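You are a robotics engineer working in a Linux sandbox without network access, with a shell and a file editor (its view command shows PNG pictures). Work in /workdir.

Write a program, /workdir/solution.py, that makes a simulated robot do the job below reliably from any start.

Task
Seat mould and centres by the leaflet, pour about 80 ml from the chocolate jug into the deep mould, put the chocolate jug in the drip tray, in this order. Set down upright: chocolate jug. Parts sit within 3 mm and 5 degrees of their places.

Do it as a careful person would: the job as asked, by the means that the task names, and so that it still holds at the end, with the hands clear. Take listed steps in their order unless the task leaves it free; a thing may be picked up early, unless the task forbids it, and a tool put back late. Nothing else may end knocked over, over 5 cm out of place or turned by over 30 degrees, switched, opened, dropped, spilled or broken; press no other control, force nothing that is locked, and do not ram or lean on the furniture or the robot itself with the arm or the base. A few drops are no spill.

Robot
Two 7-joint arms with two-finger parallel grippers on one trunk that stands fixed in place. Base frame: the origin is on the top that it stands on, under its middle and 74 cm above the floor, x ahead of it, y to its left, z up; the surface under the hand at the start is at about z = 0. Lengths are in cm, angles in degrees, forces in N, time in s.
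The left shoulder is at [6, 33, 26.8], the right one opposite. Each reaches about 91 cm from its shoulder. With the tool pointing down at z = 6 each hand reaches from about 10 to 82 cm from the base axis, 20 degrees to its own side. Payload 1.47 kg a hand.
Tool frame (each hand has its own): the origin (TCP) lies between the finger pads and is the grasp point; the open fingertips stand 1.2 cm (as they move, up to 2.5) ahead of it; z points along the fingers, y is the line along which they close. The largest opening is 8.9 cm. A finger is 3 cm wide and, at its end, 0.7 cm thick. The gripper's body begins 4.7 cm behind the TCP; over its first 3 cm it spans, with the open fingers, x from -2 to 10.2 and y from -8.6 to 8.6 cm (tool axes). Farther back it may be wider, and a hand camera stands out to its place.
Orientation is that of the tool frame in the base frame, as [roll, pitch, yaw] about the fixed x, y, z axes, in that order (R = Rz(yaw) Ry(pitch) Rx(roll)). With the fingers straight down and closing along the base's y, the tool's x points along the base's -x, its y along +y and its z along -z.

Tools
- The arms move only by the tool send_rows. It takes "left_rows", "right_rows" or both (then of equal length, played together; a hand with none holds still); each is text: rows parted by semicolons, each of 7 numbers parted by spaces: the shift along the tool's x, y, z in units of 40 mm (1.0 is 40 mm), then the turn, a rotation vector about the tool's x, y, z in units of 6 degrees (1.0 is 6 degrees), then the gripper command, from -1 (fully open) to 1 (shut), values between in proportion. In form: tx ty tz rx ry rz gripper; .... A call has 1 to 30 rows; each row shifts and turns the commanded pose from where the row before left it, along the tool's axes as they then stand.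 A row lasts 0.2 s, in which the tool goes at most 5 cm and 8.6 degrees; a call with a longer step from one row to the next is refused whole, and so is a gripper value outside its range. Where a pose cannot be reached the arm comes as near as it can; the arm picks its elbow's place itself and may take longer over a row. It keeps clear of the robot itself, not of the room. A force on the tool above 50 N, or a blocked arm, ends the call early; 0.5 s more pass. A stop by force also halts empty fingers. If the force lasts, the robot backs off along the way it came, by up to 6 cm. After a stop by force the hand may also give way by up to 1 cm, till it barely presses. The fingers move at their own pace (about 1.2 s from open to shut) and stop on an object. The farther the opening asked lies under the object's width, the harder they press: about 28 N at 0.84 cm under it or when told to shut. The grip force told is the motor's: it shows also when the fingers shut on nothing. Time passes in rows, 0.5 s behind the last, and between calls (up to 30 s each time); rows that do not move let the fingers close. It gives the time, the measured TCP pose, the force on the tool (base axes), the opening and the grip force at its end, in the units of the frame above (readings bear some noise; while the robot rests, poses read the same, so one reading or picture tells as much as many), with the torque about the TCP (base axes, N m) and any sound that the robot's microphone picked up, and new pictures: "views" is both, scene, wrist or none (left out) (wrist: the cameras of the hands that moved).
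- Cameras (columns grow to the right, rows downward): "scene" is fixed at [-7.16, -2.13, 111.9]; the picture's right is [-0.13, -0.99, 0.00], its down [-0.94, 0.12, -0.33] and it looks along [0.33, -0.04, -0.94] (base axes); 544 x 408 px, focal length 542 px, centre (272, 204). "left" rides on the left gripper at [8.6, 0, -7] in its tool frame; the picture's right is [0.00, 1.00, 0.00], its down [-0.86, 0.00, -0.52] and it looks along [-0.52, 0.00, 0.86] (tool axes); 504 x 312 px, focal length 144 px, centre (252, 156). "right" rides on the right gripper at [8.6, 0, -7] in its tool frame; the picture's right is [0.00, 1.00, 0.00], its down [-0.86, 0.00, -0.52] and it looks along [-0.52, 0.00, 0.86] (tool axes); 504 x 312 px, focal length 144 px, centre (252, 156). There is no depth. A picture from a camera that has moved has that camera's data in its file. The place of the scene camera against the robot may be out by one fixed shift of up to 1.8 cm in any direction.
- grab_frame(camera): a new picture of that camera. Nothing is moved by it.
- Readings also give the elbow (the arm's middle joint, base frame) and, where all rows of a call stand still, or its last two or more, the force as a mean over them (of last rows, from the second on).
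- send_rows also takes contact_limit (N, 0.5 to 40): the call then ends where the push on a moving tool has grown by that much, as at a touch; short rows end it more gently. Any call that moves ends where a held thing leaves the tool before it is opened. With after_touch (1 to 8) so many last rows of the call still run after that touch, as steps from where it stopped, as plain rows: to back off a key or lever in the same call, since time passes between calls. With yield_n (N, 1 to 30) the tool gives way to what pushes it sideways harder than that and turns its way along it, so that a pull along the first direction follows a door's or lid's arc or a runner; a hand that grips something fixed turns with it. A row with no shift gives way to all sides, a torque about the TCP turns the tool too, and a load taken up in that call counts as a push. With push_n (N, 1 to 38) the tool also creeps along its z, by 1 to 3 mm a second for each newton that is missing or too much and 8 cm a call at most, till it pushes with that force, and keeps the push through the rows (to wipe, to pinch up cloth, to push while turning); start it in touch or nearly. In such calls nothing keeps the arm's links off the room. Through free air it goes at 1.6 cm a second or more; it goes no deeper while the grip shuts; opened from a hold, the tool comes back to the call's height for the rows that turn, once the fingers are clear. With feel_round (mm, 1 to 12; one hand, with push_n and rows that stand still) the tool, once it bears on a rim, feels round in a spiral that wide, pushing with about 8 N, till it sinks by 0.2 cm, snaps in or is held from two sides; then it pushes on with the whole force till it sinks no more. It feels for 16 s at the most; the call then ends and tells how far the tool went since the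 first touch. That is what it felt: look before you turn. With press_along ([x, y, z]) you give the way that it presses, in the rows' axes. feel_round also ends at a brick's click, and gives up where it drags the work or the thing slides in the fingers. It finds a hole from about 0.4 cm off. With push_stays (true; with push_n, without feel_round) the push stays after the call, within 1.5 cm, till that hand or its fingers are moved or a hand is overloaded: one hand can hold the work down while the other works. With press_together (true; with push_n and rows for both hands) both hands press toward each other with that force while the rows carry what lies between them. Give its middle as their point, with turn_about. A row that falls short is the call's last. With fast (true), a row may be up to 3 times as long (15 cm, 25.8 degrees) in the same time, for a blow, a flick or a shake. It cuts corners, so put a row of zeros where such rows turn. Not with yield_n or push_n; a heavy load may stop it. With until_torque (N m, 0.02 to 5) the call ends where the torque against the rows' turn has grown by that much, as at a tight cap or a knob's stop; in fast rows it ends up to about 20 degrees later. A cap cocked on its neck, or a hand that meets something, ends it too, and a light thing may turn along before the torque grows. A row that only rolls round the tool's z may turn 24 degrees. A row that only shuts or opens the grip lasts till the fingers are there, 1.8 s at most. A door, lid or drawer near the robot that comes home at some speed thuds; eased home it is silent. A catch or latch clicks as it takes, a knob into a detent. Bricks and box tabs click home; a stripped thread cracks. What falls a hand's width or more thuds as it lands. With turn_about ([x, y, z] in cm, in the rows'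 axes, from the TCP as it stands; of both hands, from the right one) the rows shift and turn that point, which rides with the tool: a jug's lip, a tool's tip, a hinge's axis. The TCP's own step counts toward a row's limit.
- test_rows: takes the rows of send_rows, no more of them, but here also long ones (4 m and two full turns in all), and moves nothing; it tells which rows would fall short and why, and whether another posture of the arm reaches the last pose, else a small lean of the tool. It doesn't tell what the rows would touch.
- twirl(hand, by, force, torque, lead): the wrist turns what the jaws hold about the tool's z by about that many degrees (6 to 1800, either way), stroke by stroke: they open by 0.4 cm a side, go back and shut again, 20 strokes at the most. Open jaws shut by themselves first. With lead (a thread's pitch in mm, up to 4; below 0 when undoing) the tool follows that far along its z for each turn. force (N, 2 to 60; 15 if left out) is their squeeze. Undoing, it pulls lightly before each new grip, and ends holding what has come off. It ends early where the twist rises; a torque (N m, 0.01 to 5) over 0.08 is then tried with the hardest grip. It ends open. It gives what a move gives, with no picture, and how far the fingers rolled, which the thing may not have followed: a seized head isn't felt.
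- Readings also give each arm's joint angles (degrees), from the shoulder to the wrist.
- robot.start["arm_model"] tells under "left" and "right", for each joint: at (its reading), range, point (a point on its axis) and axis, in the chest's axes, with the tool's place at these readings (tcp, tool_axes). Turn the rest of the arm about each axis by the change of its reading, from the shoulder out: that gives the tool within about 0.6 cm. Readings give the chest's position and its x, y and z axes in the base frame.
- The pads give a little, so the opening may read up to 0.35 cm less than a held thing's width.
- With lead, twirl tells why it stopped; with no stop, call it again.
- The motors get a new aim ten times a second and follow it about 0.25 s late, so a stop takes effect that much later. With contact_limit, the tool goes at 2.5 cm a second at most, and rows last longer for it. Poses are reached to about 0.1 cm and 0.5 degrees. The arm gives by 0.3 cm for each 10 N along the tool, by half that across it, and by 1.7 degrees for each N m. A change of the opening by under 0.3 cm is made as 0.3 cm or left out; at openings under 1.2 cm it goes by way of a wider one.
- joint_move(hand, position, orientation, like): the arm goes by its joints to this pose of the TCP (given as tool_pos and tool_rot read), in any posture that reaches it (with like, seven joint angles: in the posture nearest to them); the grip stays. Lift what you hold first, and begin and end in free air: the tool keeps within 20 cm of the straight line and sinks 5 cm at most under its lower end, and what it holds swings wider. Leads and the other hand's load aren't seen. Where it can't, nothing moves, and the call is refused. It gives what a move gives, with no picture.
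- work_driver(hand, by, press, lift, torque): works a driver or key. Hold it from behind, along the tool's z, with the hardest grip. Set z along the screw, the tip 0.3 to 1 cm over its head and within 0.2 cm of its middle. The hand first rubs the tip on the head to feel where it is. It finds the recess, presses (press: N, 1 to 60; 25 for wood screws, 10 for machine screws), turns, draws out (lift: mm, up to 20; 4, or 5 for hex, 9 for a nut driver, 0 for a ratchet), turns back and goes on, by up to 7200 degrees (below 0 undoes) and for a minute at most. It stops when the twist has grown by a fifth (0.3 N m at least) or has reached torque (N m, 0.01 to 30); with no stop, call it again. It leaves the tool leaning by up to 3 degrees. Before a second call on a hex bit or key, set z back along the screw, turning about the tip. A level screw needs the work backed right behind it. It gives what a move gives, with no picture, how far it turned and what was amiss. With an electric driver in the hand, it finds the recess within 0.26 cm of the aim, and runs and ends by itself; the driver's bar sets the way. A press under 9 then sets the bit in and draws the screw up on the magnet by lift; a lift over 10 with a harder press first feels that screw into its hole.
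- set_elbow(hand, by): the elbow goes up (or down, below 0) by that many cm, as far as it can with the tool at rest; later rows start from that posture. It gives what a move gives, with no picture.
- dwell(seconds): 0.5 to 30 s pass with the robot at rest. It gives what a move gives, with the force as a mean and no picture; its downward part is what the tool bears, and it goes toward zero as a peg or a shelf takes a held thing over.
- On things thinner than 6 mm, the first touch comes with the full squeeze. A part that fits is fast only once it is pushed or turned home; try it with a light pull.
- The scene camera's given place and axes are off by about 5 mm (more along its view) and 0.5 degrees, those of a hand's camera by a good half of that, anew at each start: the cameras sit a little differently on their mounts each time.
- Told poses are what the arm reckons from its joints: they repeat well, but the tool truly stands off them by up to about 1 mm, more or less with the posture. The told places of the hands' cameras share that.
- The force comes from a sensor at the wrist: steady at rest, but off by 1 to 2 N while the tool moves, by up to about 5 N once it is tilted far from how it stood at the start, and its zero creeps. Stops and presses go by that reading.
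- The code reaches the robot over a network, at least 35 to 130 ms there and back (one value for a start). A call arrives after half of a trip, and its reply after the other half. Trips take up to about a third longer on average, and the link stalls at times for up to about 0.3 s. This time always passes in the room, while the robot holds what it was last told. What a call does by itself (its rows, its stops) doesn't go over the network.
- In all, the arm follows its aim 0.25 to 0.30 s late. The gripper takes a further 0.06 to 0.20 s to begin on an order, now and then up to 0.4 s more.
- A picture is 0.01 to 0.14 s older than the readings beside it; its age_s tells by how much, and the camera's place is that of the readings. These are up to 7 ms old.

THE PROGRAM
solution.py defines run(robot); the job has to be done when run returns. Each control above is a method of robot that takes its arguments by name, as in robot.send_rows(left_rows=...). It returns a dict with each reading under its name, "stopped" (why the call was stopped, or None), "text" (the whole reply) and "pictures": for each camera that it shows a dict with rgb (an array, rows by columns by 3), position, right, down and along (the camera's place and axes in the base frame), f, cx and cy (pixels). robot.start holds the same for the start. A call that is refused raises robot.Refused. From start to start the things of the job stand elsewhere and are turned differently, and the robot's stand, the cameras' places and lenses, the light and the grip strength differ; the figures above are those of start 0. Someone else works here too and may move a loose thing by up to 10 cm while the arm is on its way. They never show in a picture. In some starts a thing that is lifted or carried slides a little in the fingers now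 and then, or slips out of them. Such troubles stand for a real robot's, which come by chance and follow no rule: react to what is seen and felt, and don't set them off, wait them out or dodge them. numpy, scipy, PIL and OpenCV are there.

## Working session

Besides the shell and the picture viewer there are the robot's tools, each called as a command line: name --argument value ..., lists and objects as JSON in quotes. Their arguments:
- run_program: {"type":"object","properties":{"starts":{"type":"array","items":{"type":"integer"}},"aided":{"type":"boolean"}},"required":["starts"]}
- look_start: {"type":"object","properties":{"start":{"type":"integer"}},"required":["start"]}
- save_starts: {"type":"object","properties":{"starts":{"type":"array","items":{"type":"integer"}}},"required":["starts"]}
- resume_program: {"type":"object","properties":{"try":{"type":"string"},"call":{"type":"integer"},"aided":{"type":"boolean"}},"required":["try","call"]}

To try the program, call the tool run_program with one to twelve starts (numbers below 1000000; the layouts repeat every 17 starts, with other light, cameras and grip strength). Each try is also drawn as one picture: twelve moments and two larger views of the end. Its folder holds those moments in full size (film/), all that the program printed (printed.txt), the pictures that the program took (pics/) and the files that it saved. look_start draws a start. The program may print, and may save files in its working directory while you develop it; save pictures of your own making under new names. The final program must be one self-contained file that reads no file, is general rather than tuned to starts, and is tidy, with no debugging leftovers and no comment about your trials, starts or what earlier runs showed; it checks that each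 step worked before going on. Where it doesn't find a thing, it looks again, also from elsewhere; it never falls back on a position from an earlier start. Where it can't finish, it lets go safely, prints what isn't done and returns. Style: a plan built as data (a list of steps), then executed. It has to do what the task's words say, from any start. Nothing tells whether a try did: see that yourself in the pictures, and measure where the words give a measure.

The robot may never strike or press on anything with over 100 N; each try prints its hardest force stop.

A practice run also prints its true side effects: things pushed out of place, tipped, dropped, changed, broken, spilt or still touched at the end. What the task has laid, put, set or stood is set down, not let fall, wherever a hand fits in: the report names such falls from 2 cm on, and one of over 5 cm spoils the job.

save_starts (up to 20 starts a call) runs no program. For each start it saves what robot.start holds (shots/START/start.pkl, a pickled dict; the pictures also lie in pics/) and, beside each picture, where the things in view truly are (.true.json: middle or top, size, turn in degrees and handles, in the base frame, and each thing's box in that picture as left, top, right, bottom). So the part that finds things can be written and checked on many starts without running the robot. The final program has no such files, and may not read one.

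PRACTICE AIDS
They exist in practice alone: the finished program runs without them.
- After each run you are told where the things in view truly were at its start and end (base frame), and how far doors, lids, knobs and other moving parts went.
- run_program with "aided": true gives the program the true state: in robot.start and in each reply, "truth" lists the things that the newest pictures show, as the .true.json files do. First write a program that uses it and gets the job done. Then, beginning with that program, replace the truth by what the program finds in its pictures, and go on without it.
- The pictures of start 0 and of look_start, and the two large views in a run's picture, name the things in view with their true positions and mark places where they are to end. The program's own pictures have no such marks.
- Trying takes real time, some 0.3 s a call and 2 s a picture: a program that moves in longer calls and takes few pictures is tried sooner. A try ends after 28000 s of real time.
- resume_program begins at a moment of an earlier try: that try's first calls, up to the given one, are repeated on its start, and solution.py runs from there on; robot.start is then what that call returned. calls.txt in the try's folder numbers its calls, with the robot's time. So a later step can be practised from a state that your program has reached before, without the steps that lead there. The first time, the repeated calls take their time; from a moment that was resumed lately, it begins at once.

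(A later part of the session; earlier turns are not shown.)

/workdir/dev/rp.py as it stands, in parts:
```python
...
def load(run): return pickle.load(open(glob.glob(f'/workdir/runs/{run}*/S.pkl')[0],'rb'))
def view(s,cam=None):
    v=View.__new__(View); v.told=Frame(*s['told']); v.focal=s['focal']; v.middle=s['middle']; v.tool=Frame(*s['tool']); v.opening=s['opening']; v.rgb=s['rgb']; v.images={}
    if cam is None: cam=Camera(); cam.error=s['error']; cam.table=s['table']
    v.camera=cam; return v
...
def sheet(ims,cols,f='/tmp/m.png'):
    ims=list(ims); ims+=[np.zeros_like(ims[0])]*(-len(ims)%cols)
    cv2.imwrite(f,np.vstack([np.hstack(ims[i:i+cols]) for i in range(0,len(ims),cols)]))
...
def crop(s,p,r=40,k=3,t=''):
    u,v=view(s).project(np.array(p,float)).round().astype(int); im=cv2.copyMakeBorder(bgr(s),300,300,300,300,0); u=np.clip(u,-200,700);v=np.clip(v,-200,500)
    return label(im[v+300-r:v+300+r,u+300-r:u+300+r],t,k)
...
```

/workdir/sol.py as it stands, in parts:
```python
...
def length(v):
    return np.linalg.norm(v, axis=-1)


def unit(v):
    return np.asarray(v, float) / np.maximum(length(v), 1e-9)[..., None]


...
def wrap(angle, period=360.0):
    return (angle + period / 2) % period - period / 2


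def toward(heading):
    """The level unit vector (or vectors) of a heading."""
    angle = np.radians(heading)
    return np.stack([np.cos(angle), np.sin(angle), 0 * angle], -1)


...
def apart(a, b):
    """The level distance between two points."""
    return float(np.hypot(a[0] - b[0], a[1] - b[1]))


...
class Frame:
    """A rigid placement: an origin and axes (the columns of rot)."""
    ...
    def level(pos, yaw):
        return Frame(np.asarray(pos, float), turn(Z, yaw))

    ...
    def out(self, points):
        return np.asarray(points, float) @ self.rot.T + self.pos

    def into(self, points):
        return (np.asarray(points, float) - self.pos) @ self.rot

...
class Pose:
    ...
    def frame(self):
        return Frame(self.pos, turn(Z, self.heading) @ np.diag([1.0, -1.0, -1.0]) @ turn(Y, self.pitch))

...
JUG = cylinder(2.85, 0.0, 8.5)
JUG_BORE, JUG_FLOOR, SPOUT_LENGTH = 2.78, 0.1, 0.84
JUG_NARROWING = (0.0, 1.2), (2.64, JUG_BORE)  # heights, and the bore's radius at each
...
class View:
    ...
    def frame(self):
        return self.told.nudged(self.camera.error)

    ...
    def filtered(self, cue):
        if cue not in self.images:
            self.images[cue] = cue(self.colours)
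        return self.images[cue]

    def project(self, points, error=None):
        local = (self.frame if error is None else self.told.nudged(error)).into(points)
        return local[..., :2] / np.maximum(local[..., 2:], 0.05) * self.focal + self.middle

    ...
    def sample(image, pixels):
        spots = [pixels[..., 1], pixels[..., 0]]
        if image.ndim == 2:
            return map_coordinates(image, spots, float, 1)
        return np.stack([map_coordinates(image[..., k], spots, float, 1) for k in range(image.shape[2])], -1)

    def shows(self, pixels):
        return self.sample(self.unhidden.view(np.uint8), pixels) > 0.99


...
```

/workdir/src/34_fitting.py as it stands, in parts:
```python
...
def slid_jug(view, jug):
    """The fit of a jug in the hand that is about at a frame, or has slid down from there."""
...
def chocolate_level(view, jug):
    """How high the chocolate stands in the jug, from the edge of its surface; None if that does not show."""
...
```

```bash
cd /workdir && cat src/64_jug.py; cat dev/seat.py; for s in 7046 7000 7084 7119 7095 7080 7043; do echo == $s; grep -E "gauge|contents|tilt_keeping|SETBACK" runs/059_start$s/log.txt | cut -c1-160; done
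```

```text
# ---------------------------------------------------------------- the jug

GRIP_HEIGHT, JUG_HOVER = 6.5, 7.0
LIP = np.array([2.82 + SPOUT_LENGTH, 0.0, JUG.high])
MOST_TILT = 89.9
JUG_AREA = np.pi * JUG_BORE ** 2
CLINGING = 14.5  # what stays in a tilted jug beyond the level of its lip
TRAY_LEEWAY = Prism(5.0, 3.0, -1.0, 1.0, 0.8)  # where on the tray's floor the jug's axis may stand
ANY_SLANT = tuple(itertools.product((0, 180, 30, -30, 150, 210), (0, 20, 35)))  # turn and pitch of grips
POURING_SLANTS = ((0, 25), (0, 35), (0, 45), (0, 55))
ROUNDABOUT = 20.0  # the cost of a way on which the jug would have to swing high


def kept_at(tilt):
    """How much chocolate stays in the jug at a tilt."""
    across = np.linspace(-JUG_BORE, JUG_BORE, 200)
    depths = np.maximum(JUG.high - JUG_FLOOR - (JUG_BORE - across) * np.tan(np.radians(tilt)), 0)
    return CLINGING + np.trapezoid(2 * depths * np.sqrt(JUG_BORE ** 2 - across ** 2), across)


def tilt_keeping(amount):
    return brentq(lambda tilt: kept_at(tilt) - amount, 1, MOST_TILT) if amount > kept_at(MOST_TILT) else MOST_TILT


def jug_grip(jug, turned, pitch):
    return Pose(jug.out(GRIP_HEIGHT * Z), jug.yaw + turned, pitch)


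def pouring_poses(bench, hold, heading, tilts=(0, 10, 25, 40, 65, MOST_TILT)):
    """Poses that tilt the jug from beside the carrier, its lip coming over the middle as low as the centres allow."""
    carrier, spheres, poses = bench["carrier"].frame, hand_spheres(2 * JUG.corner), []
    aside = brentq(lambda by: flat_distance([CARRIER], -by * toward(heading - carrier.yaw)) - 4.5, 0, 30) - LIP[0]
    for tilt in tilts:
        rot = turn(Z, heading) @ turn(Y, tilt)
        jug = Frame(carrier.pos - aside * ramp(tilt, 40, 10) * toward(heading) - rot @ LIP, rot)
        pose = holding_at(jug, hold)
        lowest = min(underside(bench["jug"], jug), (pose.frame.out(spheres[:, :3])[:, 2] - spheres[:, 3]).min())
        poses.append(pose.raised(CARRYING_HEIGHT - lowest))
    return poses


def cheapest_first(bench, arm, hold, ways):
    """Sorts the (cost, poses) that can be done, counting how far the wrist has to turn to get there."""
    twist = arm.twist(holding_at(bench["jug"].frame, hold))
    ways = ((cost + abs(arm.twist(poses[0]) - twist) / 200, poses) for cost, poses in ways if cost < np.inf)
    return sorted(ways, key=lambda way: way[0])


def tray_ways(bench, arm, hold):
    """The (cost, poses) of standing the jug in the tray."""
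    tray, ways = bench["tray"].frame, []
    outward = arm.azimuth(tray.pos)
    for twist, short in itertools.product(range(-150, 151, 30), (0, 1.0, 1.8, 2.5, 3.2)):
        heading = outward + twist
        axis = tray.pos + 0.9 * toward(heading) - short * toward(outward)
        if TRAY_LEEWAY.distance(tray.into(axis)) < 0:
            pose = holding_at(Frame.level(at_height(axis, TRAY_FLOOR), heading), hold)
            ways.append((arm.toil(pose, FULL_OPENING, (bench["jug"],), 0.5) + short / 2,
                         [pose.raised(JUG_CARRYING_HEIGHT - TRAY_FLOOR), pose]))
    return cheapest_first(bench, arm, hold, ways)


def pouring_ways(bench, arm, hold):
    """The (cost, poses) of tilting the jug, which had best begin above the bare table and go on to the tray."""
    jug, ways = bench["jug"], []
    later = min([4.0] + [cost for cost, _ in tray_ways(bench, arm, hold)])
    for twist in range(-120, 121, 20):
        poses = pouring_poses(bench, hold, arm.azimuth(bench["carrier"].frame.pos) + twist)
        below = at_height(poses[0].frame.out(hold.pos), 0.5)
        if (arm.room(frames_of(poses), 2 * JUG.corner, (jug,)) > 0.8 and bench.inland(below) > 4
                and arm.posture_for(poses[0], poses[1:]) is not None):
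            crowding = ramp(bench.gaps(below, (TABLE, jug)), 4.5, 2.5)
            ways.append((arm.effort(poses[0], poses[-1]) + crowding + later, poses))
    return cheapest_first(bench, arm, hold, ways)


def plain_way(arm, grip, ways):
    """The cheapest of some (cost, poses) to which rows lead straight on from a grip, with the poses on the way."""
    for cost, poses in ways[:10]:
        lifted = replace(grip, pos=at_height(grip.pos, poses[0].pos[2]))
        onward = [lifted, *paced(arm.sweep(lifted, poses[0]), STEADY), *poses[1:]]
        posture = arm.posture_for(grip.raised(JUG_HOVER), [grip, *onward])
        if posture is not None and arm.model.strain(posture) < MOST_EFFORT:
            return cost, onward
    return ROUNDABOUT + min((cost for cost, _ in ways), default=np.inf), []


def grip_jug(bench, arm, grip, turned, onward=()):
    """Grips the jug round its body, looking before and after, and lifts it."""
    jug = bench["jug"]
    arm.grip(FULL_OPENING)
    arm.go(grip.raised(JUG_HOVER), [grip, *onward])
    for _ in range(2):
        bench.check_place("jug", arm.look(), SHIFTS, 1.0)
        if arm.feel(jug_grip(jug.frame, turned, grip.pitch), 3.0, 0.5):
            raise Setback("a finger met something by the jug")
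    arm.grip(0.0)
    arm.take(jug)
    check_grip(arm)
    arm.measure_jug()
    lift(arm)


def jug_grips(bench, slants):
    """Every (cost, arm, grip, turned) by which the jug can be gripped at one of some (turned, pitch)."""
    for arm, (turned, pitch) in itertools.product(bench.arms, slants):
        grip = jug_grip(bench["jug"].frame, turned, pitch)
        toil = arm.toil(grip, FULL_OPENING, (), 0.3) + arm.effort(grip.raised(JUG_HOVER)) / 4
        if toil < np.inf:
            yield toil, arm, grip, turned


def turn_jug(bench):
    """Stands the jug on a free place with its handle toward the arm, if it can."""
    jug = bench["jug"]
    ways = list(jug_grips(bench, ANY_SLANT))
    for arm, grip, turned in filter(None, (bench.choose(ways) for _ in ways)):
        hold = grip.frame.inverse() @ jug.frame
        goals = resting_poses(bench, arm, jug, hold, grip.pitch, 7.5, turned + np.array([0, 30, -30]))
        if goals:
            grip_jug(bench, arm, grip, turned)
            set_down(arm, handiest(bench, arm, goals))
            return


def take_jug(bench, slants, ways):
    """Picks the jug up so that it has a plain way on, of ways(bench, arm, hold); turns it first if there is none."""
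    for dearest in (ROUNDABOUT, np.inf, np.inf):
        bench.locate("jug", 16)
        options = []
        for toil, arm, grip, turned in jug_grips(bench, slants):
            cost, onward = plain_way(arm, grip, ways(bench, arm, grip.frame.inverse() @ bench["jug"].frame))
            options.append((toil + cost + abs(grip.pitch - 45) / 30, arm, grip, turned, onward))
        option = bench.choose(option for option in options if option[0] < dearest)
        if option:
            grip_jug(bench, *option)
            return option[0]
        turn_jug(bench)
    raise Setback("there is no fit grip on the jug")


def carry_jug(arm, ways):
    """Brings the jug to the first pose of one of some (cost, poses), for choice by a low way; returns those poses."""
    low_ways = (way for ceiling in (12, 16) for way in ways[:12] if arm.row_way(way[1][0], way[1][1:], ceiling))
    for _, poses in itertools.islice(itertools.chain(low_ways, ways), 8):
        with suppress(Blocked):
            arm.go(poses[0], poses[1:])
            return poses
    raise Setback("there is no way on for the jug")


def contents(view, jug):
    """How much chocolate a view shows in a jug that is upright at about a frame; nan if it shows none."""
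    found = slid_jug(view, jug)
    level = chocolate_level(view, found.frame) if found.support > LEAST_SUPPORT["jug"] else None
    return np.nan if level is None else JUG_AREA * (level - JUG_FLOOR)


def gauge(bench):
    """How much chocolate is in the standing jug, from two looks into it that agree."""
    bench.locate("jug", 16)
    jug, amounts = bench["jug"].frame, []
    for distance, pitch in ((11, 10), (10.5, 2), (12, 18), (14, 10)):
        amount = contents(bench.observe(jug.out(JUG.high * Z), distance, pitch=pitch), jug)
        for other in amounts:
            if abs(amount - other) < 8:
                return (amount + other) / 2
        amounts.append(amount)
    raise Setback("the level in the jug cannot be made out")


def tip_jug(bench, arm, onset, tilt):
    """Tilts the jug, slowly from where it is about to run, lets it run dry and drip off, and rights it."""
    bench.check_place("carrier", arm.look())
    rising, running = (pouring_poses(bench, arm.hold, arm.held.frame.yaw, np.linspace(a, b, 12))
                       for a, b in ((0, onset), (onset, tilt)))
    arm.line(rising[0], GENTLE)
    try:
        arm.escort(as_path(rising))
        arm.follow(as_path(running), SLOW)
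        bench.dwell(12.0)
        arm.follow(as_path(running[::-1]), GENTLE)
        bench.dwell(2.0)
        arm.escort(as_path(rising[::-1]))
    except Setback:
        arm.rise(max(CARRYING_HEIGHT + 1 - underside(arm.held, arm.held.frame), 0), GENTLE)
        arm.line(rising[0].raised(max(CARRYING_HEIGHT - underside(arm.held, rising[0].frame @ arm.hold), 0)), GENTLE)
        raise


def pour(bench, amount, leeway):
    """Tilts the jug just so far that the rest stays in, unless all but some leeway of the amount has run out."""
    fill = gauge(bench)
    if bench.first_fill is None and fill < amount:
        raise Setback("the jug seems to hold too little")
    bench.first_fill = bench.first_fill or fill
    rest, untouched = max(bench.first_fill - amount, CLINGING), fill > bench.first_fill - 8
    if fill < rest + leeway:
        print(f"About {bench.first_fill - fill:.0f} of {bench.first_fill:.0f} ml are poured.")
        return
    if untouched and bench.mould_in_doubt:
        refind_mould(bench)
    bench.locate("carrier", 26)
    bench.locate("tray", 20)
    arm = take_jug(bench, POURING_SLANTS, pouring_ways)
    carry_jug(arm, pouring_ways(bench, arm, arm.hold))
    if untouched:
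        check_mould(bench, arm.look())
    tip_jug(bench, arm, tilt_keeping(bench.first_fill) - 8, tilt_keeping(rest))
    bench.dwell(3.0)
    if not contents(arm.look().past_fingers(), arm.held.frame) < rest + 28:
        raise Setback("the picture does not show that enough has run out of the jug")


def jug_is_in_tray(bench):
    jug, tray = bench["jug"], bench["tray"]
    return (bench.measure(tray, [bench.locate("jug", 16)])
            and TRAY_LEEWAY.distance(tray.frame.into(at_height(jug.frame.pos, 0))) < 0.5)


def stand_jug_in_tray(bench):
    arm = next((arm for arm in bench.arms if arm.held), None)
    if arm and plain_way(arm, arm.pose, tray_ways(bench, arm, arm.hold))[0] > ROUNDABOUT:
        put_back(bench, arm)
    if not (arm and arm.held):
        if jug_is_in_tray(bench):
            return
        bench.locate("tray", 20)
        arm = take_jug(bench, ANY_SLANT + POURING_SLANTS, tray_ways)
    set_down(arm, carry_jug(arm, tray_ways(bench, arm, arm.hold))[-1])
    if not jug_is_in_tray(bench):
        raise Setback("the jug does not stand in the tray")
"""seat errors from pasted end truth: lines 'start cx cy cyaw mx my myaw  x y x y ...'"""
import sys
from rp import *
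for l in sys.stdin:
    v=np.array(l.split(),float)
    if not len(v): continue
    C=Frame.level([v[1],v[2],0],v[3]); M=Frame.level([v[4],v[5],0],v[6]); P=np.c_[v[7:].reshape(-1,2),np.zeros(len(v[7:])//2)]
    G=np.array([[x,y,0] for x in(-6.9,-2.3,2.3,6.9) for y in(-3.6,0,3.6)])
    e=lambda F:length(F.into(P)[:,None]-G).min(1)
    print(int(v[0]),f'mould off {apart(C.pos,M.pos):.2f} {wrap(v[3]-v[6],180):.0f}deg; n{len(P)} centres vs mould max {e(M).max():.2f} mean {e(M).mean():.2f}; vs carrier max {e(C).max():.2f}')
== 7046
 482.6 SETBACK the biscuit is not in the right hand
 499.5 SETBACK the biscuit centre is not to be seen where it was
 778.9   #498 look 126 observe<locate<gauge
 780.6   #500 look 127 observe<gauge<g
 780.6     contents 95.66116957617321
 785.6   #504 look 128 observe<gauge<g
 785.6     contents 95.66116957617321
 785.6     gauge 95.66116957617321
 838.9     tilt_keeping 61.66175577739804
 838.9     tilt_keeping 88.39377807013861
 892.2     contents 20.880356811042883
 987.0   #630 look 179 observe<locate<gauge
 988.9   #632 look 180 observe<gauge<g
 988.9     contents 22.822715584163152
 994.2   #636 look 181 observe<gauge<g
 994.2     contents 22.822715584163152
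 994.2     gauge 22.822715584163152
== 7000
 587.7   #378 look 97 observe<locate<gauge
 589.3   #380 look 98 observe<gauge<g
 589.3     contents 94.68999018961307
 591.4   #383 look 99 observe<gauge<g
 591.4     contents 94.68999018961307
 591.4     gauge 94.68999018961307
 681.7     tilt_keeping 61.90236585250748
 681.7     tilt_keeping 89.47272315433734
 731.3     contents 15.053280491682077
 771.8   #504 look 152 observe<locate<gauge
 773.9   #506 look 153 observe<gauge<g
 773.9     contents 20.880356811042883
 775.5   #508 look 154 observe<gauge<g
 775.5     contents 18.937998037922615
 775.5     gauge 19.90917742448275
== 7084
 263.7 SETBACK the left arm finds no clear way to [30. 58.  7.]
 657.4   #386 look 96 observe<locate<gauge
 658.9   #388 look 97 observe<gauge<g
 658.9     contents 97.60352834929348
 660.1   #390 look 98 observe<gauge<g
 660.1     contents 94.68999018961307
 660.1     gauge 96.14675926945327
 745.2     tilt_keeping 61.541580615903584
 745.2     tilt_keeping 87.98094642793879
 796.9     contents 10.197383558881409
 838.9   #508 look 149 observe<locate<gauge
 841.0   #510 look 150 observe<gauge<g
 841.0     contents 11.168562945441543
 842.3   #512 look 151 observe<gauge<g
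 842.3     contents 12.139742332001676
 842.3     gauge 11.654152638721609
== 7119
 278.8 SETBACK the marshmallow is not in the left hand
 297.3 SETBACK the marshmallow centre is not to be seen where it was
 695.0   #429 look 103 observe<locate<gauge
 696.6   #431 look 104 observe<gauge<g
 696.6     contents 97.60352834929348
 699.5   #434 look 105 observe<gauge<g
 699.5     contents 95.66116957617321
 699.5     gauge 96.63234896273335
 791.9     tilt_keeping 61.421652218043086
 791.9     tilt_keeping 87.60598180427448
 842.8     contents 10.197383558881409
 885.1   #554 look 158 observe<locate<gauge
 887.3   #556 look 159 observe<gauge<g
 887.3     contents nan
 889.0   #558 look 160 observe<gauge<g
 889.0     contents nan
 893.4   #562 look 161 observe<gauge<g
 893.4     contents nan
 895.2   #564 look 162 observe<gauge<g
 895.2     contents nan
 895.2 SETBACK the level in the jug cannot be made out
 896.8   #566 look 163 observe<locate<gauge
 898.9   #568 look 164 observe<gauge<g
 898.9     contents nan
 900.5   #570 look 165 observe<gauge<g
 900.5     contents nan
 906.6   #574 look 166 observe<gauge<g
 906.6     contents nan
 908.4   #576 look 167 observe<gauge<g
 908.4     contents nan
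 908.4 SETBACK the level in the jug cannot be made out
 909.9   #578 look 168 observe<locate<gauge
 911.9   #580 look 169 observe<gauge<g
 911.9     contents nan
 913.7   #582 look 170 observe<gauge<g
 913.7     contents 18.937998037922615
 919.6   #586 look 171 observe<gauge<g
 919.6     contents 15.053280491682077
 919.6     gauge 16.995639264802346
== 7095
 406.3 SETBACK the biscuit centre is no longer where it was
 413.4 SETBACK the biscuit centre is no longer where it was
 704.5   #409 look 103 observe<locate<gauge
 706.4   #411 look 104 observe<gauge<g
 706.4     contents 99.54588712241376
 707.7   #413 look 105 observe<gauge<g
 707.7     contents 99.54588712241376
 707.7     gauge 99.54588712241376
 870.2     tilt_keeping 60.70294807129678
 870.2     tilt_keeping 85.74972281654502
 921.0     contents 12.139742332001676
 962.3   #571 look 174 observe<locate<gauge
 964.5   #573 look 175 observe<gauge<g
 964.5     contents 11.168562945441543
 966.4   #575 look 176 observe<gauge<g
 966.4     contents 16.02445987824221
 966.4     gauge 13.596511411841878
== 7080
 615.9   #385 look 101 observe<locate<gauge
 617.6   #387 look 102 observe<gauge<g
 617.6     contents 96.63234896273335
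 622.7   #391 look 103 observe<gauge<g
 622.7     contents 95.66116957617321
 622.7     gauge 96.14675926945327
 677.5     tilt_keeping 61.541580615903584
 677.5     tilt_keeping 87.98094642793879
 729.1     contents 12.139742332001676
 817.4   #515 look 154 observe<locate<gauge
 820.0   #517 look 155 observe<gauge<g
 820.0     contents 14.082101105121946
 824.6   #521 look 156 observe<gauge<g
 824.6     contents 12.139742332001676
 824.6     gauge 13.110921718561812
== 7043
 633.9   #394 look 99 observe<locate<gauge
 636.0   #396 look 100 observe<gauge<g
 636.0     contents 97.60352834929348
 641.2   #400 look 101 observe<gauge<g
 641.2     contents 97.60352834929348
 641.2     gauge 97.60352834929348
 699.8     tilt_keeping 61.18186891457119
 699.8     tilt_keeping 86.92707089529304
 719.4 SETBACK the jug has slid in the hand
 735.6   #465 look 128 observe<locate<gauge
 737.7   #467 look 129 observe<gauge<g
 737.7     contents 95.66116957617321
 739.4   #469 look 130 observe<gauge<g
 739.4     contents 100.5170665089739
 739.4     gauge 98.08911804257355
 774.5     tilt_keeping 61.18186891457119
 774.5     tilt_keeping 86.92707089529304
 831.4     contents 12.139742332001676
 872.0   #552 look 167 observe<locate<gauge
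 874.0   #554 look 168 observe<gauge<g
 874.0     contents 15.053280491682077
 875.9   #556 look 169 observe<gauge<g
 875.9     contents 15.053280491682077
 875.9     gauge 15.053280491682077
```

```bash
cd /workdir && grep -n "def chocolate_level" -B22 -A32 src/34_fitting.py; ./py - <<'E'
from rp import *
S=load('059_start7119')
ims=[]
for i in (159,160,161,162,164,169,170,171):
    s=S[i]; j=[t for t in s['things'] if t[0]=='jug'][0]; J=Frame(j[1],j[2]); v=view(s)
    F=slid_jug(v,J); print(i,f'{F.support:.2f}',F.count,F.frame.pos,J.pos,chocolate_level(v,F.frame))
    ims.append(crop(s,J.out(7*Z),60,3,i))
sheet(ims,4)
E
```

```text
179-
180-SHAPES = {
181-    "carrier": flat_shape(rim(CARRIER, CARRIER.high, 0.8), greyness, 0.3),
182-    "mould": flat_shape(cavity_rims(), darkness, 0.2),
183-    "held mould": flat_shape(cavity_rims(MOULD_SQUASH), darkness, 0.2),
184-    "jug": Shape(jug_rim, blueness, 0.3),
185-    "board": flat_shape(rim(BOARD, BOARD.high, 0.8), greyness, 0.3),
186-    "tray": flat_shape(rim(TRAY, TRAY.high, 0.5), greyness, 0.3),
187-    "centre": Shape(lambda eye: silhouette(cylinder(1.02, -0.95, 0.95), eye, 0.25, True), shade_and_hue, 0.25),
188-    "standing centre": Shape(lambda eye: silhouette(cylinder(1.02, -0.75, 1.0), eye, 0.25, True), shade_and_hue, 0.25),
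189-}
190-
191-
192-def slid_jug(view, jug):
193-    """The fit of a jug in the hand that is about at a frame, or has slid down from there."""
194-    found = fit(SHAPES["jug"], jug, [view], SHIFTS, (5, 3, 2))
195-    if found.support > 0.7:
196-        return found
197-    return best_of(fit(SHAPES["jug"], jug.nudged(-slide * FREE[2]), [view], SHIFTS, (7, 4, 3, 2))
198-                   for slide in np.arange(0, 4.1, 0.5))
199-
200-
201:def chocolate_level(view, jug):
202-    """How high the chocolate stands in the jug, from the edge of its surface; None if that does not show."""
203-    eye, outward = jug.into(view.frame.pos), toward(np.arange(0, 360, 4))
204-    levels = np.arange(0, JUG.high - 1.5, 0.04)[:, None, None]
205-    edges = np.interp(levels, *JUG_NARROWING) * outward + levels * Z
206-    pixels = view.project(jug.out(edges))
207-    at_mouth = edges + (JUG.high - levels) / (eye[2] - levels) * (eye - edges)
208-    shown = (length(at_mouth[..., :2]) < JUG_BORE - 0.3) & view.shows(pixels)
209-    across = 1.2 * unit(view.project(jug.out(edges + 0.05 * outward)) - pixels)
210-    inside, outside = (view.sample(view.filtered(lack_of_brown), pixels + side * across) for side in (-1, 1))
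211-    scores = (np.clip((inside - outside) / 0.12, -1, 1) * shown).sum(1) / np.maximum(shown.sum(1), 25)
212-    return levels.flat[scores.argmax()] if scores.max() > 0.25 else None
159 0.59 160 [ 30.9  -37.18   0.22] [ 30.94 -37.19   0.4 ] None
160 0.61 160 [ 30.89 -37.16   0.22] [ 30.94 -37.19   0.4 ] None
161 0.61 160 [ 30.92 -37.23   0.25] [ 30.94 -37.19   0.4 ] None
162 0.54 160 [ 30.95 -37.19   0.16] [ 30.94 -37.19   0.4 ] None
164 0.60 160 [ 30.91 -37.2    0.28] [ 30.95 -37.19   0.4 ] None
169 0.60 160 [ 30.88 -37.18   0.21] [ 30.99 -37.19   0.4 ] None
170 0.61 160 [ 30.9  -37.15   0.28] [ 30.99 -37.19   0.4 ] 0.88
171 0.63 160 [ 30.91 -37.19   0.29] [ 30.99 -37.19   0.4 ] 0.72
```

View /tmp/m.png

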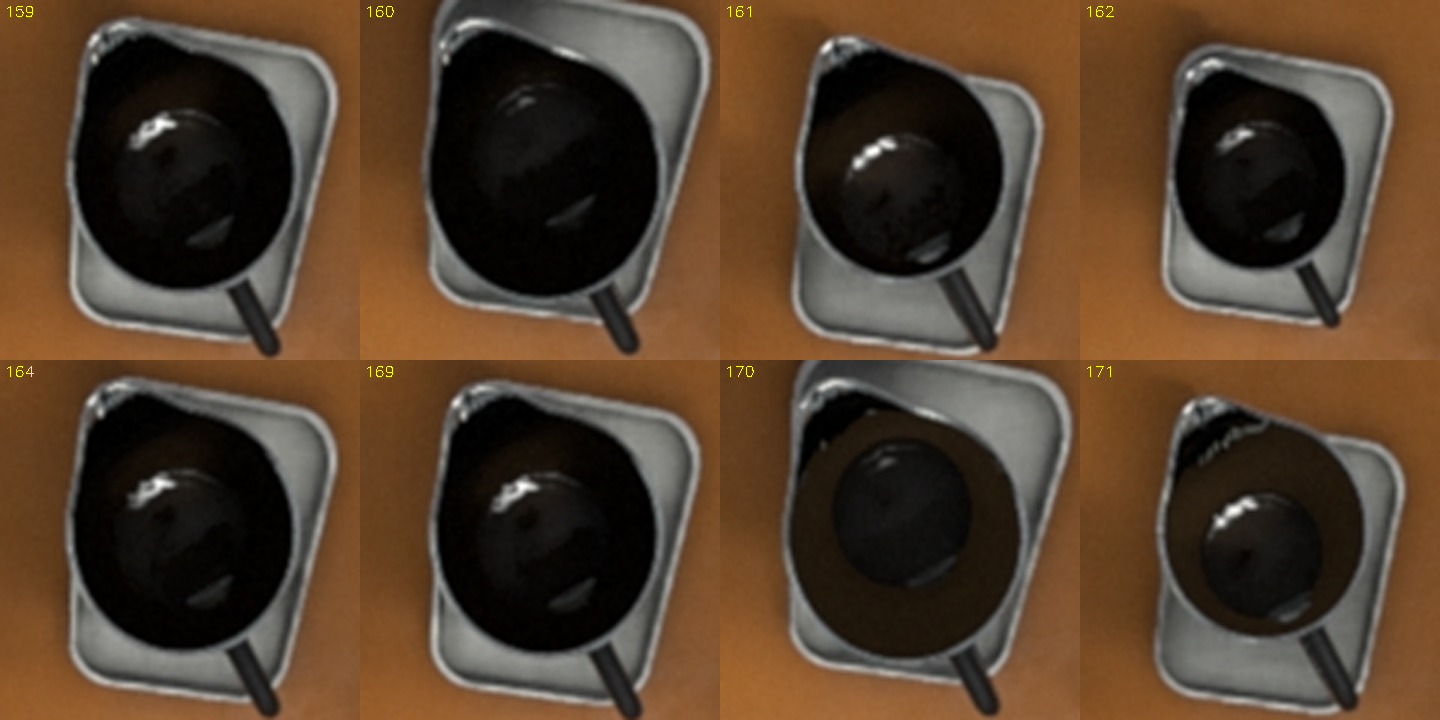

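```bash
cd /workdir && grep -n "def lack_of_brown" -B2 -A6 src/*.py; grep -n "def filtered" -A12 src/30_views.py; grep -n "def sample" -A8 src/30_views.py; cat > dev/gall.py <<'E'
from rp import *
out=[]
for d in sorted(glob.glob('/workdir/runs/0[4-9]*_start*')):
    if not os.path.exists(d+'/S.pkl'): continue
    try: S=pickle.load(open(d+'/S.pkl','rb'))
    except Exception: continue
    for i,s in enumerate(S):
        if s.get('tag','').startswith('observe<gauge') :
            j=[t for t in s['things'] if t[0]=='jug'][0]; J=Frame(j[1],j[2]); F=slid_jug(view(s),J)
            out.append((d.split('/')[-1],i,s,F.frame.pos,F.frame.rot,F.support))
pickle.dump(out,open('/tmp/gall.pkl','wb')); print(len(out))
E
time ./py dev/gall.py
```

```text
src/34_fitting.py-153-
src/34_fitting.py-154-
src/34_fitting.py:155:def lack_of_brown(colours):
src/34_fitting.py-156-    """Blind to white glints."""
src/34_fitting.py-157-    return colours[..., 2] * np.exp(WHITE_HUE.sum()) - colours[..., 0]
src/34_fitting.py-158-
src/34_fitting.py-159-
src/34_fitting.py-160-def jug_rim(eye):
src/34_fitting.py-161-    """Both edges of the jug's bright rim, which runs out into the spout and looks wider from afar."""
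54:    def filtered(self, cue):
55-        if cue not in self.images:
56-            self.images[cue] = cue(self.colours)
57-        return self.images[cue]
58-
59-    def project(self, points, error=None):
60-        local = (self.frame if error is None else self.told.nudged(error)).into(points)
61-        return local[..., :2] / np.maximum(local[..., 2:], 0.05) * self.focal + self.middle
62-
63-    def cover(self, hulls, margin=2):
64-        """A mask of the pixels that some convex pieces take up."""
65-        mask = np.zeros(self.rgb.shape[:2], np.uint8)
66-        for hull in hulls:
88:    def sample(image, pixels):
89-        spots = [pixels[..., 1], pixels[..., 0]]
90-        if image.ndim == 2:
91-            return map_coordinates(image, spots, float, 1)
92-        return np.stack([map_coordinates(image[..., k], spots, float, 1) for k in range(image.shape[2])], -1)
93-
94-    def shows(self, pixels):
95-        return self.sample(self.unhidden.view(np.uint8), pixels) > 0.99
260
real	0m23.830s
user	0m20.009s
sys	0m2.762s
```

```bash
cd /workdir && sed -n 140,158p src/34_fitting.py; cat > dev/gall2.py <<'E'
from rp import *
G=pickle.load(open('/tmp/gall.pkl','rb'))
def prof(view,jug,cue,step):
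    eye, outward = jug.into(view.frame.pos), toward(np.arange(0, 360, 4))
    levels = np.arange(0, JUG.high - 1.5, 0.04)[:, None, None]
    edges = np.interp(levels, *JUG_NARROWING) * outward + levels * Z
    pixels = view.project(jug.out(edges))
    at_mouth = edges + (JUG.high - levels) / (eye[2] - levels) * (eye - edges)
    shown = (length(at_mouth[..., :2]) < JUG_BORE - 0.3) & view.shows(pixels)
    across = 1.2 * unit(view.project(jug.out(edges + 0.05 * outward)) - pixels)
    inside, outside = (view.sample(view.filtered(cue), pixels + side * across) for side in (-1, 1))
    scores = (np.clip((inside - outside) / step, -1, 1) * shown).sum(1) / np.maximum(shown.sum(1), 25)
    return levels.flat[scores.argmax()], scores.max()
blue=lambda c:c[...,2]
for d,i,s,p,R,sup in G:
    v=view(s); J=Frame(p,R)
    a=prof(v,J,lack_of_brown,0.12); b=prof(v,J,blue,0.06)
    print(d,i,f'{sup:.2f} | {a[0]:.2f} {a[1]:.2f} | {b[0]:.2f} {b[1]:.2f} | {b[0]-a[0]:.2f}')
E
./py dev/gall2.py > /tmp/g2.txt; awk '$6<0.45' /tmp/g2.txt; echo; awk '$6>=0.45 && $5>3{n++;s+=$11;q+=$11*$11; if($9<m||!m)m=$9}END{print "full",n,s/n,sqrt(q/n-s*s/n/n),m}' /tmp/g2.txt;  awk '$6>=0.45 && $5<3{n++;s+=$11;q+=$11*$11; if($9<m||!m)m=$9}END{print "low",n,s/n,sqrt(q/n-s*s/n/n),m}' /tmp/g2.txt; awk '$6>=0.45 && ($11>0.3||$11<-0.3)' /tmp/g2.txt | head -30
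```

```text
def darkness(colours):
    return -brightness(colours)


def shade_and_hue(colours):
    red, green, blue = np.moveaxis(np.log(colours + (0.1, 0.15, 0.25)), -1, 0)
    return np.stack([0.8 * green, 2 * (red - green), blue - green], -1)


def blueness(colours):
    return np.log(colours[..., 2] + 0.2)


def lack_of_brown(colours):
    """Blind to white glints."""
    return colours[..., 2] * np.exp(WHITE_HUE.sum()) - colours[..., 0]

041_start341 106 0.96 | 4.16 0.37 | 0.24 0.91 | -3.92
041_start341 107 0.89 | 4.16 0.35 | 4.52 0.86 | 0.36
041_start354 119 0.94 | 4.16 0.43 | 3.68 0.92 | -0.48
041_start354 120 0.87 | 3.96 0.38 | 3.64 0.84 | -0.32
048_start348 106 0.87 | 3.96 0.42 | 4.56 0.84 | 0.60
049_start5005 104 0.86 | 4.00 0.34 | 0.44 0.70 | -3.56
049_start5005 154 0.83 | 0.68 0.41 | 1.44 0.53 | 0.76
049_start5005 155 0.76 | 0.72 0.42 | 1.20 0.57 | 0.48
049_start5007 136 0.92 | 0.96 0.44 | 0.20 0.73 | -0.76
049_start5007 137 0.85 | 0.92 0.44 | 0.04 0.77 | -0.88
049_start5007 164 0.76 | 0.96 0.42 | 0.00 0.63 | -0.96
049_start5007 165 0.75 | 0.88 0.44 | 0.00 0.67 | -0.88
058_start7002 100 1.00 | 3.88 0.44 | 2.56 0.79 | -1.32
058_start7026 163 0.82 | 0.64 0.42 | 1.28 0.83 | 0.64
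058_start7113 123 0.88 | 4.04 0.37 | 0.56 0.76 | -3.48
059_start7119 159 0.59 | 0.56 0.15 | 0.84 0.92 | 0.28
059_start7119 160 0.61 | 0.84 0.08 | 0.64 0.85 | -0.20
059_start7119 161 0.61 | 0.56 0.17 | 1.04 0.83 | 0.48
059_start7119 162 0.54 | 0.60 0.12 | 1.08 0.85 | 0.48
059_start7119 164 0.60 | 0.64 0.14 | 0.84 0.93 | 0.20
059_start7119 165 0.60 | 0.76 0.09 | 0.68 0.82 | -0.08
059_start7119 166 0.62 | 0.52 0.15 | 0.76 0.76 | 0.24
059_start7119 167 0.57 | 0.72 0.14 | 1.72 0.84 | 1.00
059_start7119 169 0.60 | 0.56 0.15 | 0.92 0.87 | 0.36

full 127 -2.10866 1.74595 0.57
low 109 0.677064 1.48959 0.10
040_start306 104 0.95 | 4.16 0.85 | 0.56 0.91 | -3.60
040_start306 105 0.88 | 4.08 0.80 | 3.56 0.75 | -0.52
040_start306 171 0.72 | 1.00 0.76 | 2.12 0.50 | 1.12
040_start306 172 0.77 | 0.92 0.69 | 0.12 0.56 | -0.80
040_start311 111 0.96 | 4.08 0.58 | 0.20 0.87 | -3.88
040_start311 112 0.93 | 4.12 0.55 | 4.80 0.78 | 0.68
040_start311 156 0.76 | 1.08 0.59 | 1.68 0.22 | 0.60
040_start311 157 0.80 | 1.04 0.56 | 1.44 0.43 | 0.40
040_start314 101 0.95 | 4.08 0.58 | 0.56 0.89 | -3.52
040_start314 102 0.83 | 4.08 0.61 | 3.44 0.81 | -0.64
040_start314 154 0.72 | 0.72 0.49 | 1.44 0.62 | 0.72
040_start314 155 0.74 | 0.72 0.57 | 1.76 0.44 | 1.04
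041_start341 142 0.76 | 0.88 0.64 | 0.00 0.79 | -0.88
041_start341 143 0.73 | 0.88 0.68 | 0.04 0.82 | -0.84
041_start342 111 0.92 | 3.96 0.75 | 0.56 0.94 | -3.40
041_start342 112 0.84 | 4.04 0.74 | 3.36 0.73 | -0.68
041_start342 170 0.72 | 0.92 0.62 | 2.04 0.73 | 1.12
041_start342 171 0.75 | 0.88 0.54 | 0.04 0.69 | -0.84
041_start347 100 0.97 | 4.12 0.50 | 4.68 0.76 | 0.56
041_start347 101 0.91 | 4.08 0.60 | 4.64 0.83 | 0.56
041_start347 151 0.78 | 1.00 0.67 | 2.16 0.59 | 1.16
041_start347 152 0.80 | 1.00 0.64 | 2.24 0.36 | 1.24
041_start349 97 0.91 | 4.20 0.75 | 3.56 0.97 | -0.64
041_start349 98 0.83 | 4.12 0.74 | 3.48 0.94 | -0.64
041_start349 149 0.72 | 1.00 0.54 | 0.00 0.40 | -1.00
041_start349 150 0.74 | 0.96 0.61 | 0.12 0.56 | -0.84
041_start350 109 0.96 | 3.92 0.70 | 0.40 0.87 | -3.52
041_start350 110 0.91 | 3.92 0.73 | 3.36 0.92 | -0.56
041_start350 134 0.99 | 4.08 0.61 | 0.52 0.88 | -3.56
041_start350 135 0.96 | 4.00 0.59 | 0.20 0.69 | -3.80
```

```bash
cd /workdir; cat > dev/seats.py <<'E'
"""exact seat errors from the truth in the hook's log of aided runs"""
from rp import *
G=np.array([[x,y,0] for x in(-6.9,-2.3,2.3,6.9) for y in(-3.6,0,3.6)])
for d in sorted(glob.glob(f'/workdir/runs/{sys.argv[1]}_start*')):
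    S=pickle.load(open(d+'/S.pkl','rb')); best=None
    for s in S:
        T=s['truth'] or []; m=[t for t in T if t['name']=='deep mould']; c=[t for t in T if t['name']=='steel carrier']; P=[t for t in T if t['name'].endswith('centre')]
        if m and c and len(P)==12: best=m[0],c[0],P
    if not best: print(d,'none'); continue
    m,c,P=best; M=Frame.level(np.array(m['centre']),m['yaw']); C=Frame.level(np.array(c['centre']),c['yaw']); X_=np.array([p['centre'] for p in P])
    e=lambda F:length((F.into(X_)*(1,1,0))[:,None]-G).min(1)
    print(d.split('/')[-1],f"mould off {apart(M.pos,C.pos):.2f} {wrap(m['yaw']-c['yaw'],180):.1f}deg; centres vs mould max {e(M).max():.2f} mean {e(M).mean():.2f}; vs carrier max {e(C).max():.2f}; tilt max {max(p.get('tilt',0) for p in P)}")
E
./py dev/seats.py 059; ./py dev/seats.py 058
```

```text
059_start7000 mould off 0.14 0.0deg; centres vs mould max 0.21 mean 0.14; vs carrier max 0.35; tilt max 0
059_start7043 mould off 0.10 1.0deg; centres vs mould max 0.16 mean 0.12; vs carrier max 0.33; tilt max 0
059_start7046 mould off 0.10 0.0deg; centres vs mould max 0.19 mean 0.06; vs carrier max 0.19; tilt max 0
059_start7080 mould off 0.14 0.0deg; centres vs mould max 0.16 mean 0.08; vs carrier max 0.30; tilt max 0
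059_start7084 mould off 0.10 0.0deg; centres vs mould max 0.20 mean 0.10; vs carrier max 0.18; tilt max 0
059_start7095 mould off 0.10 1.0deg; centres vs mould max 0.14 mean 0.09; vs carrier max 0.24; tilt max 180
059_start7119 mould off 0.14 0.0deg; centres vs mould max 0.17 mean 0.09; vs carrier max 0.28; tilt max 0
058_start7002 mould off 0.14 0.0deg; centres vs mould max 0.17 mean 0.11; vs carrier max 0.29; tilt max 0
058_start7003 mould off 0.14 1.0deg; centres vs mould max 0.14 mean 0.10; vs carrier max 0.29; tilt max 0
058_start7007 mould off 0.10 0.0deg; centres vs mould max 0.12 mean 0.07; vs carrier max 0.21; tilt max 180
058_start7026 mould off 0.14 0.0deg; centres vs mould max 0.28 mean 0.19; vs carrier max 0.37; tilt max 0
058_start7029 mould off 0.00 -1.0deg; centres vs mould max 0.26 mean 0.11; vs carrier max 0.22; tilt max 0
058_start7046 mould off 31.67 -75.0deg; centres vs mould max 65.82 mean 53.33; vs carrier max 42.51; tilt max 21
058_start7068 mould off 0.10 0.0deg; centres vs mould max 0.19 mean 0.11; vs carrier max 0.20; tilt max 0
058_start7094 mould off 0.10 1.0deg; centres vs mould max 0.23 mean 0.11; vs carrier max 0.27; tilt max 0
058_start7098 mould off 0.10 0.0deg; centres vs mould max 0.15 mean 0.08; vs carrier max 0.21; tilt max 0
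058_start7113 mould off 0.14 0.0deg; centres vs mould max 0.19 mean 0.09; vs carrier max 0.26; tilt max 0
```

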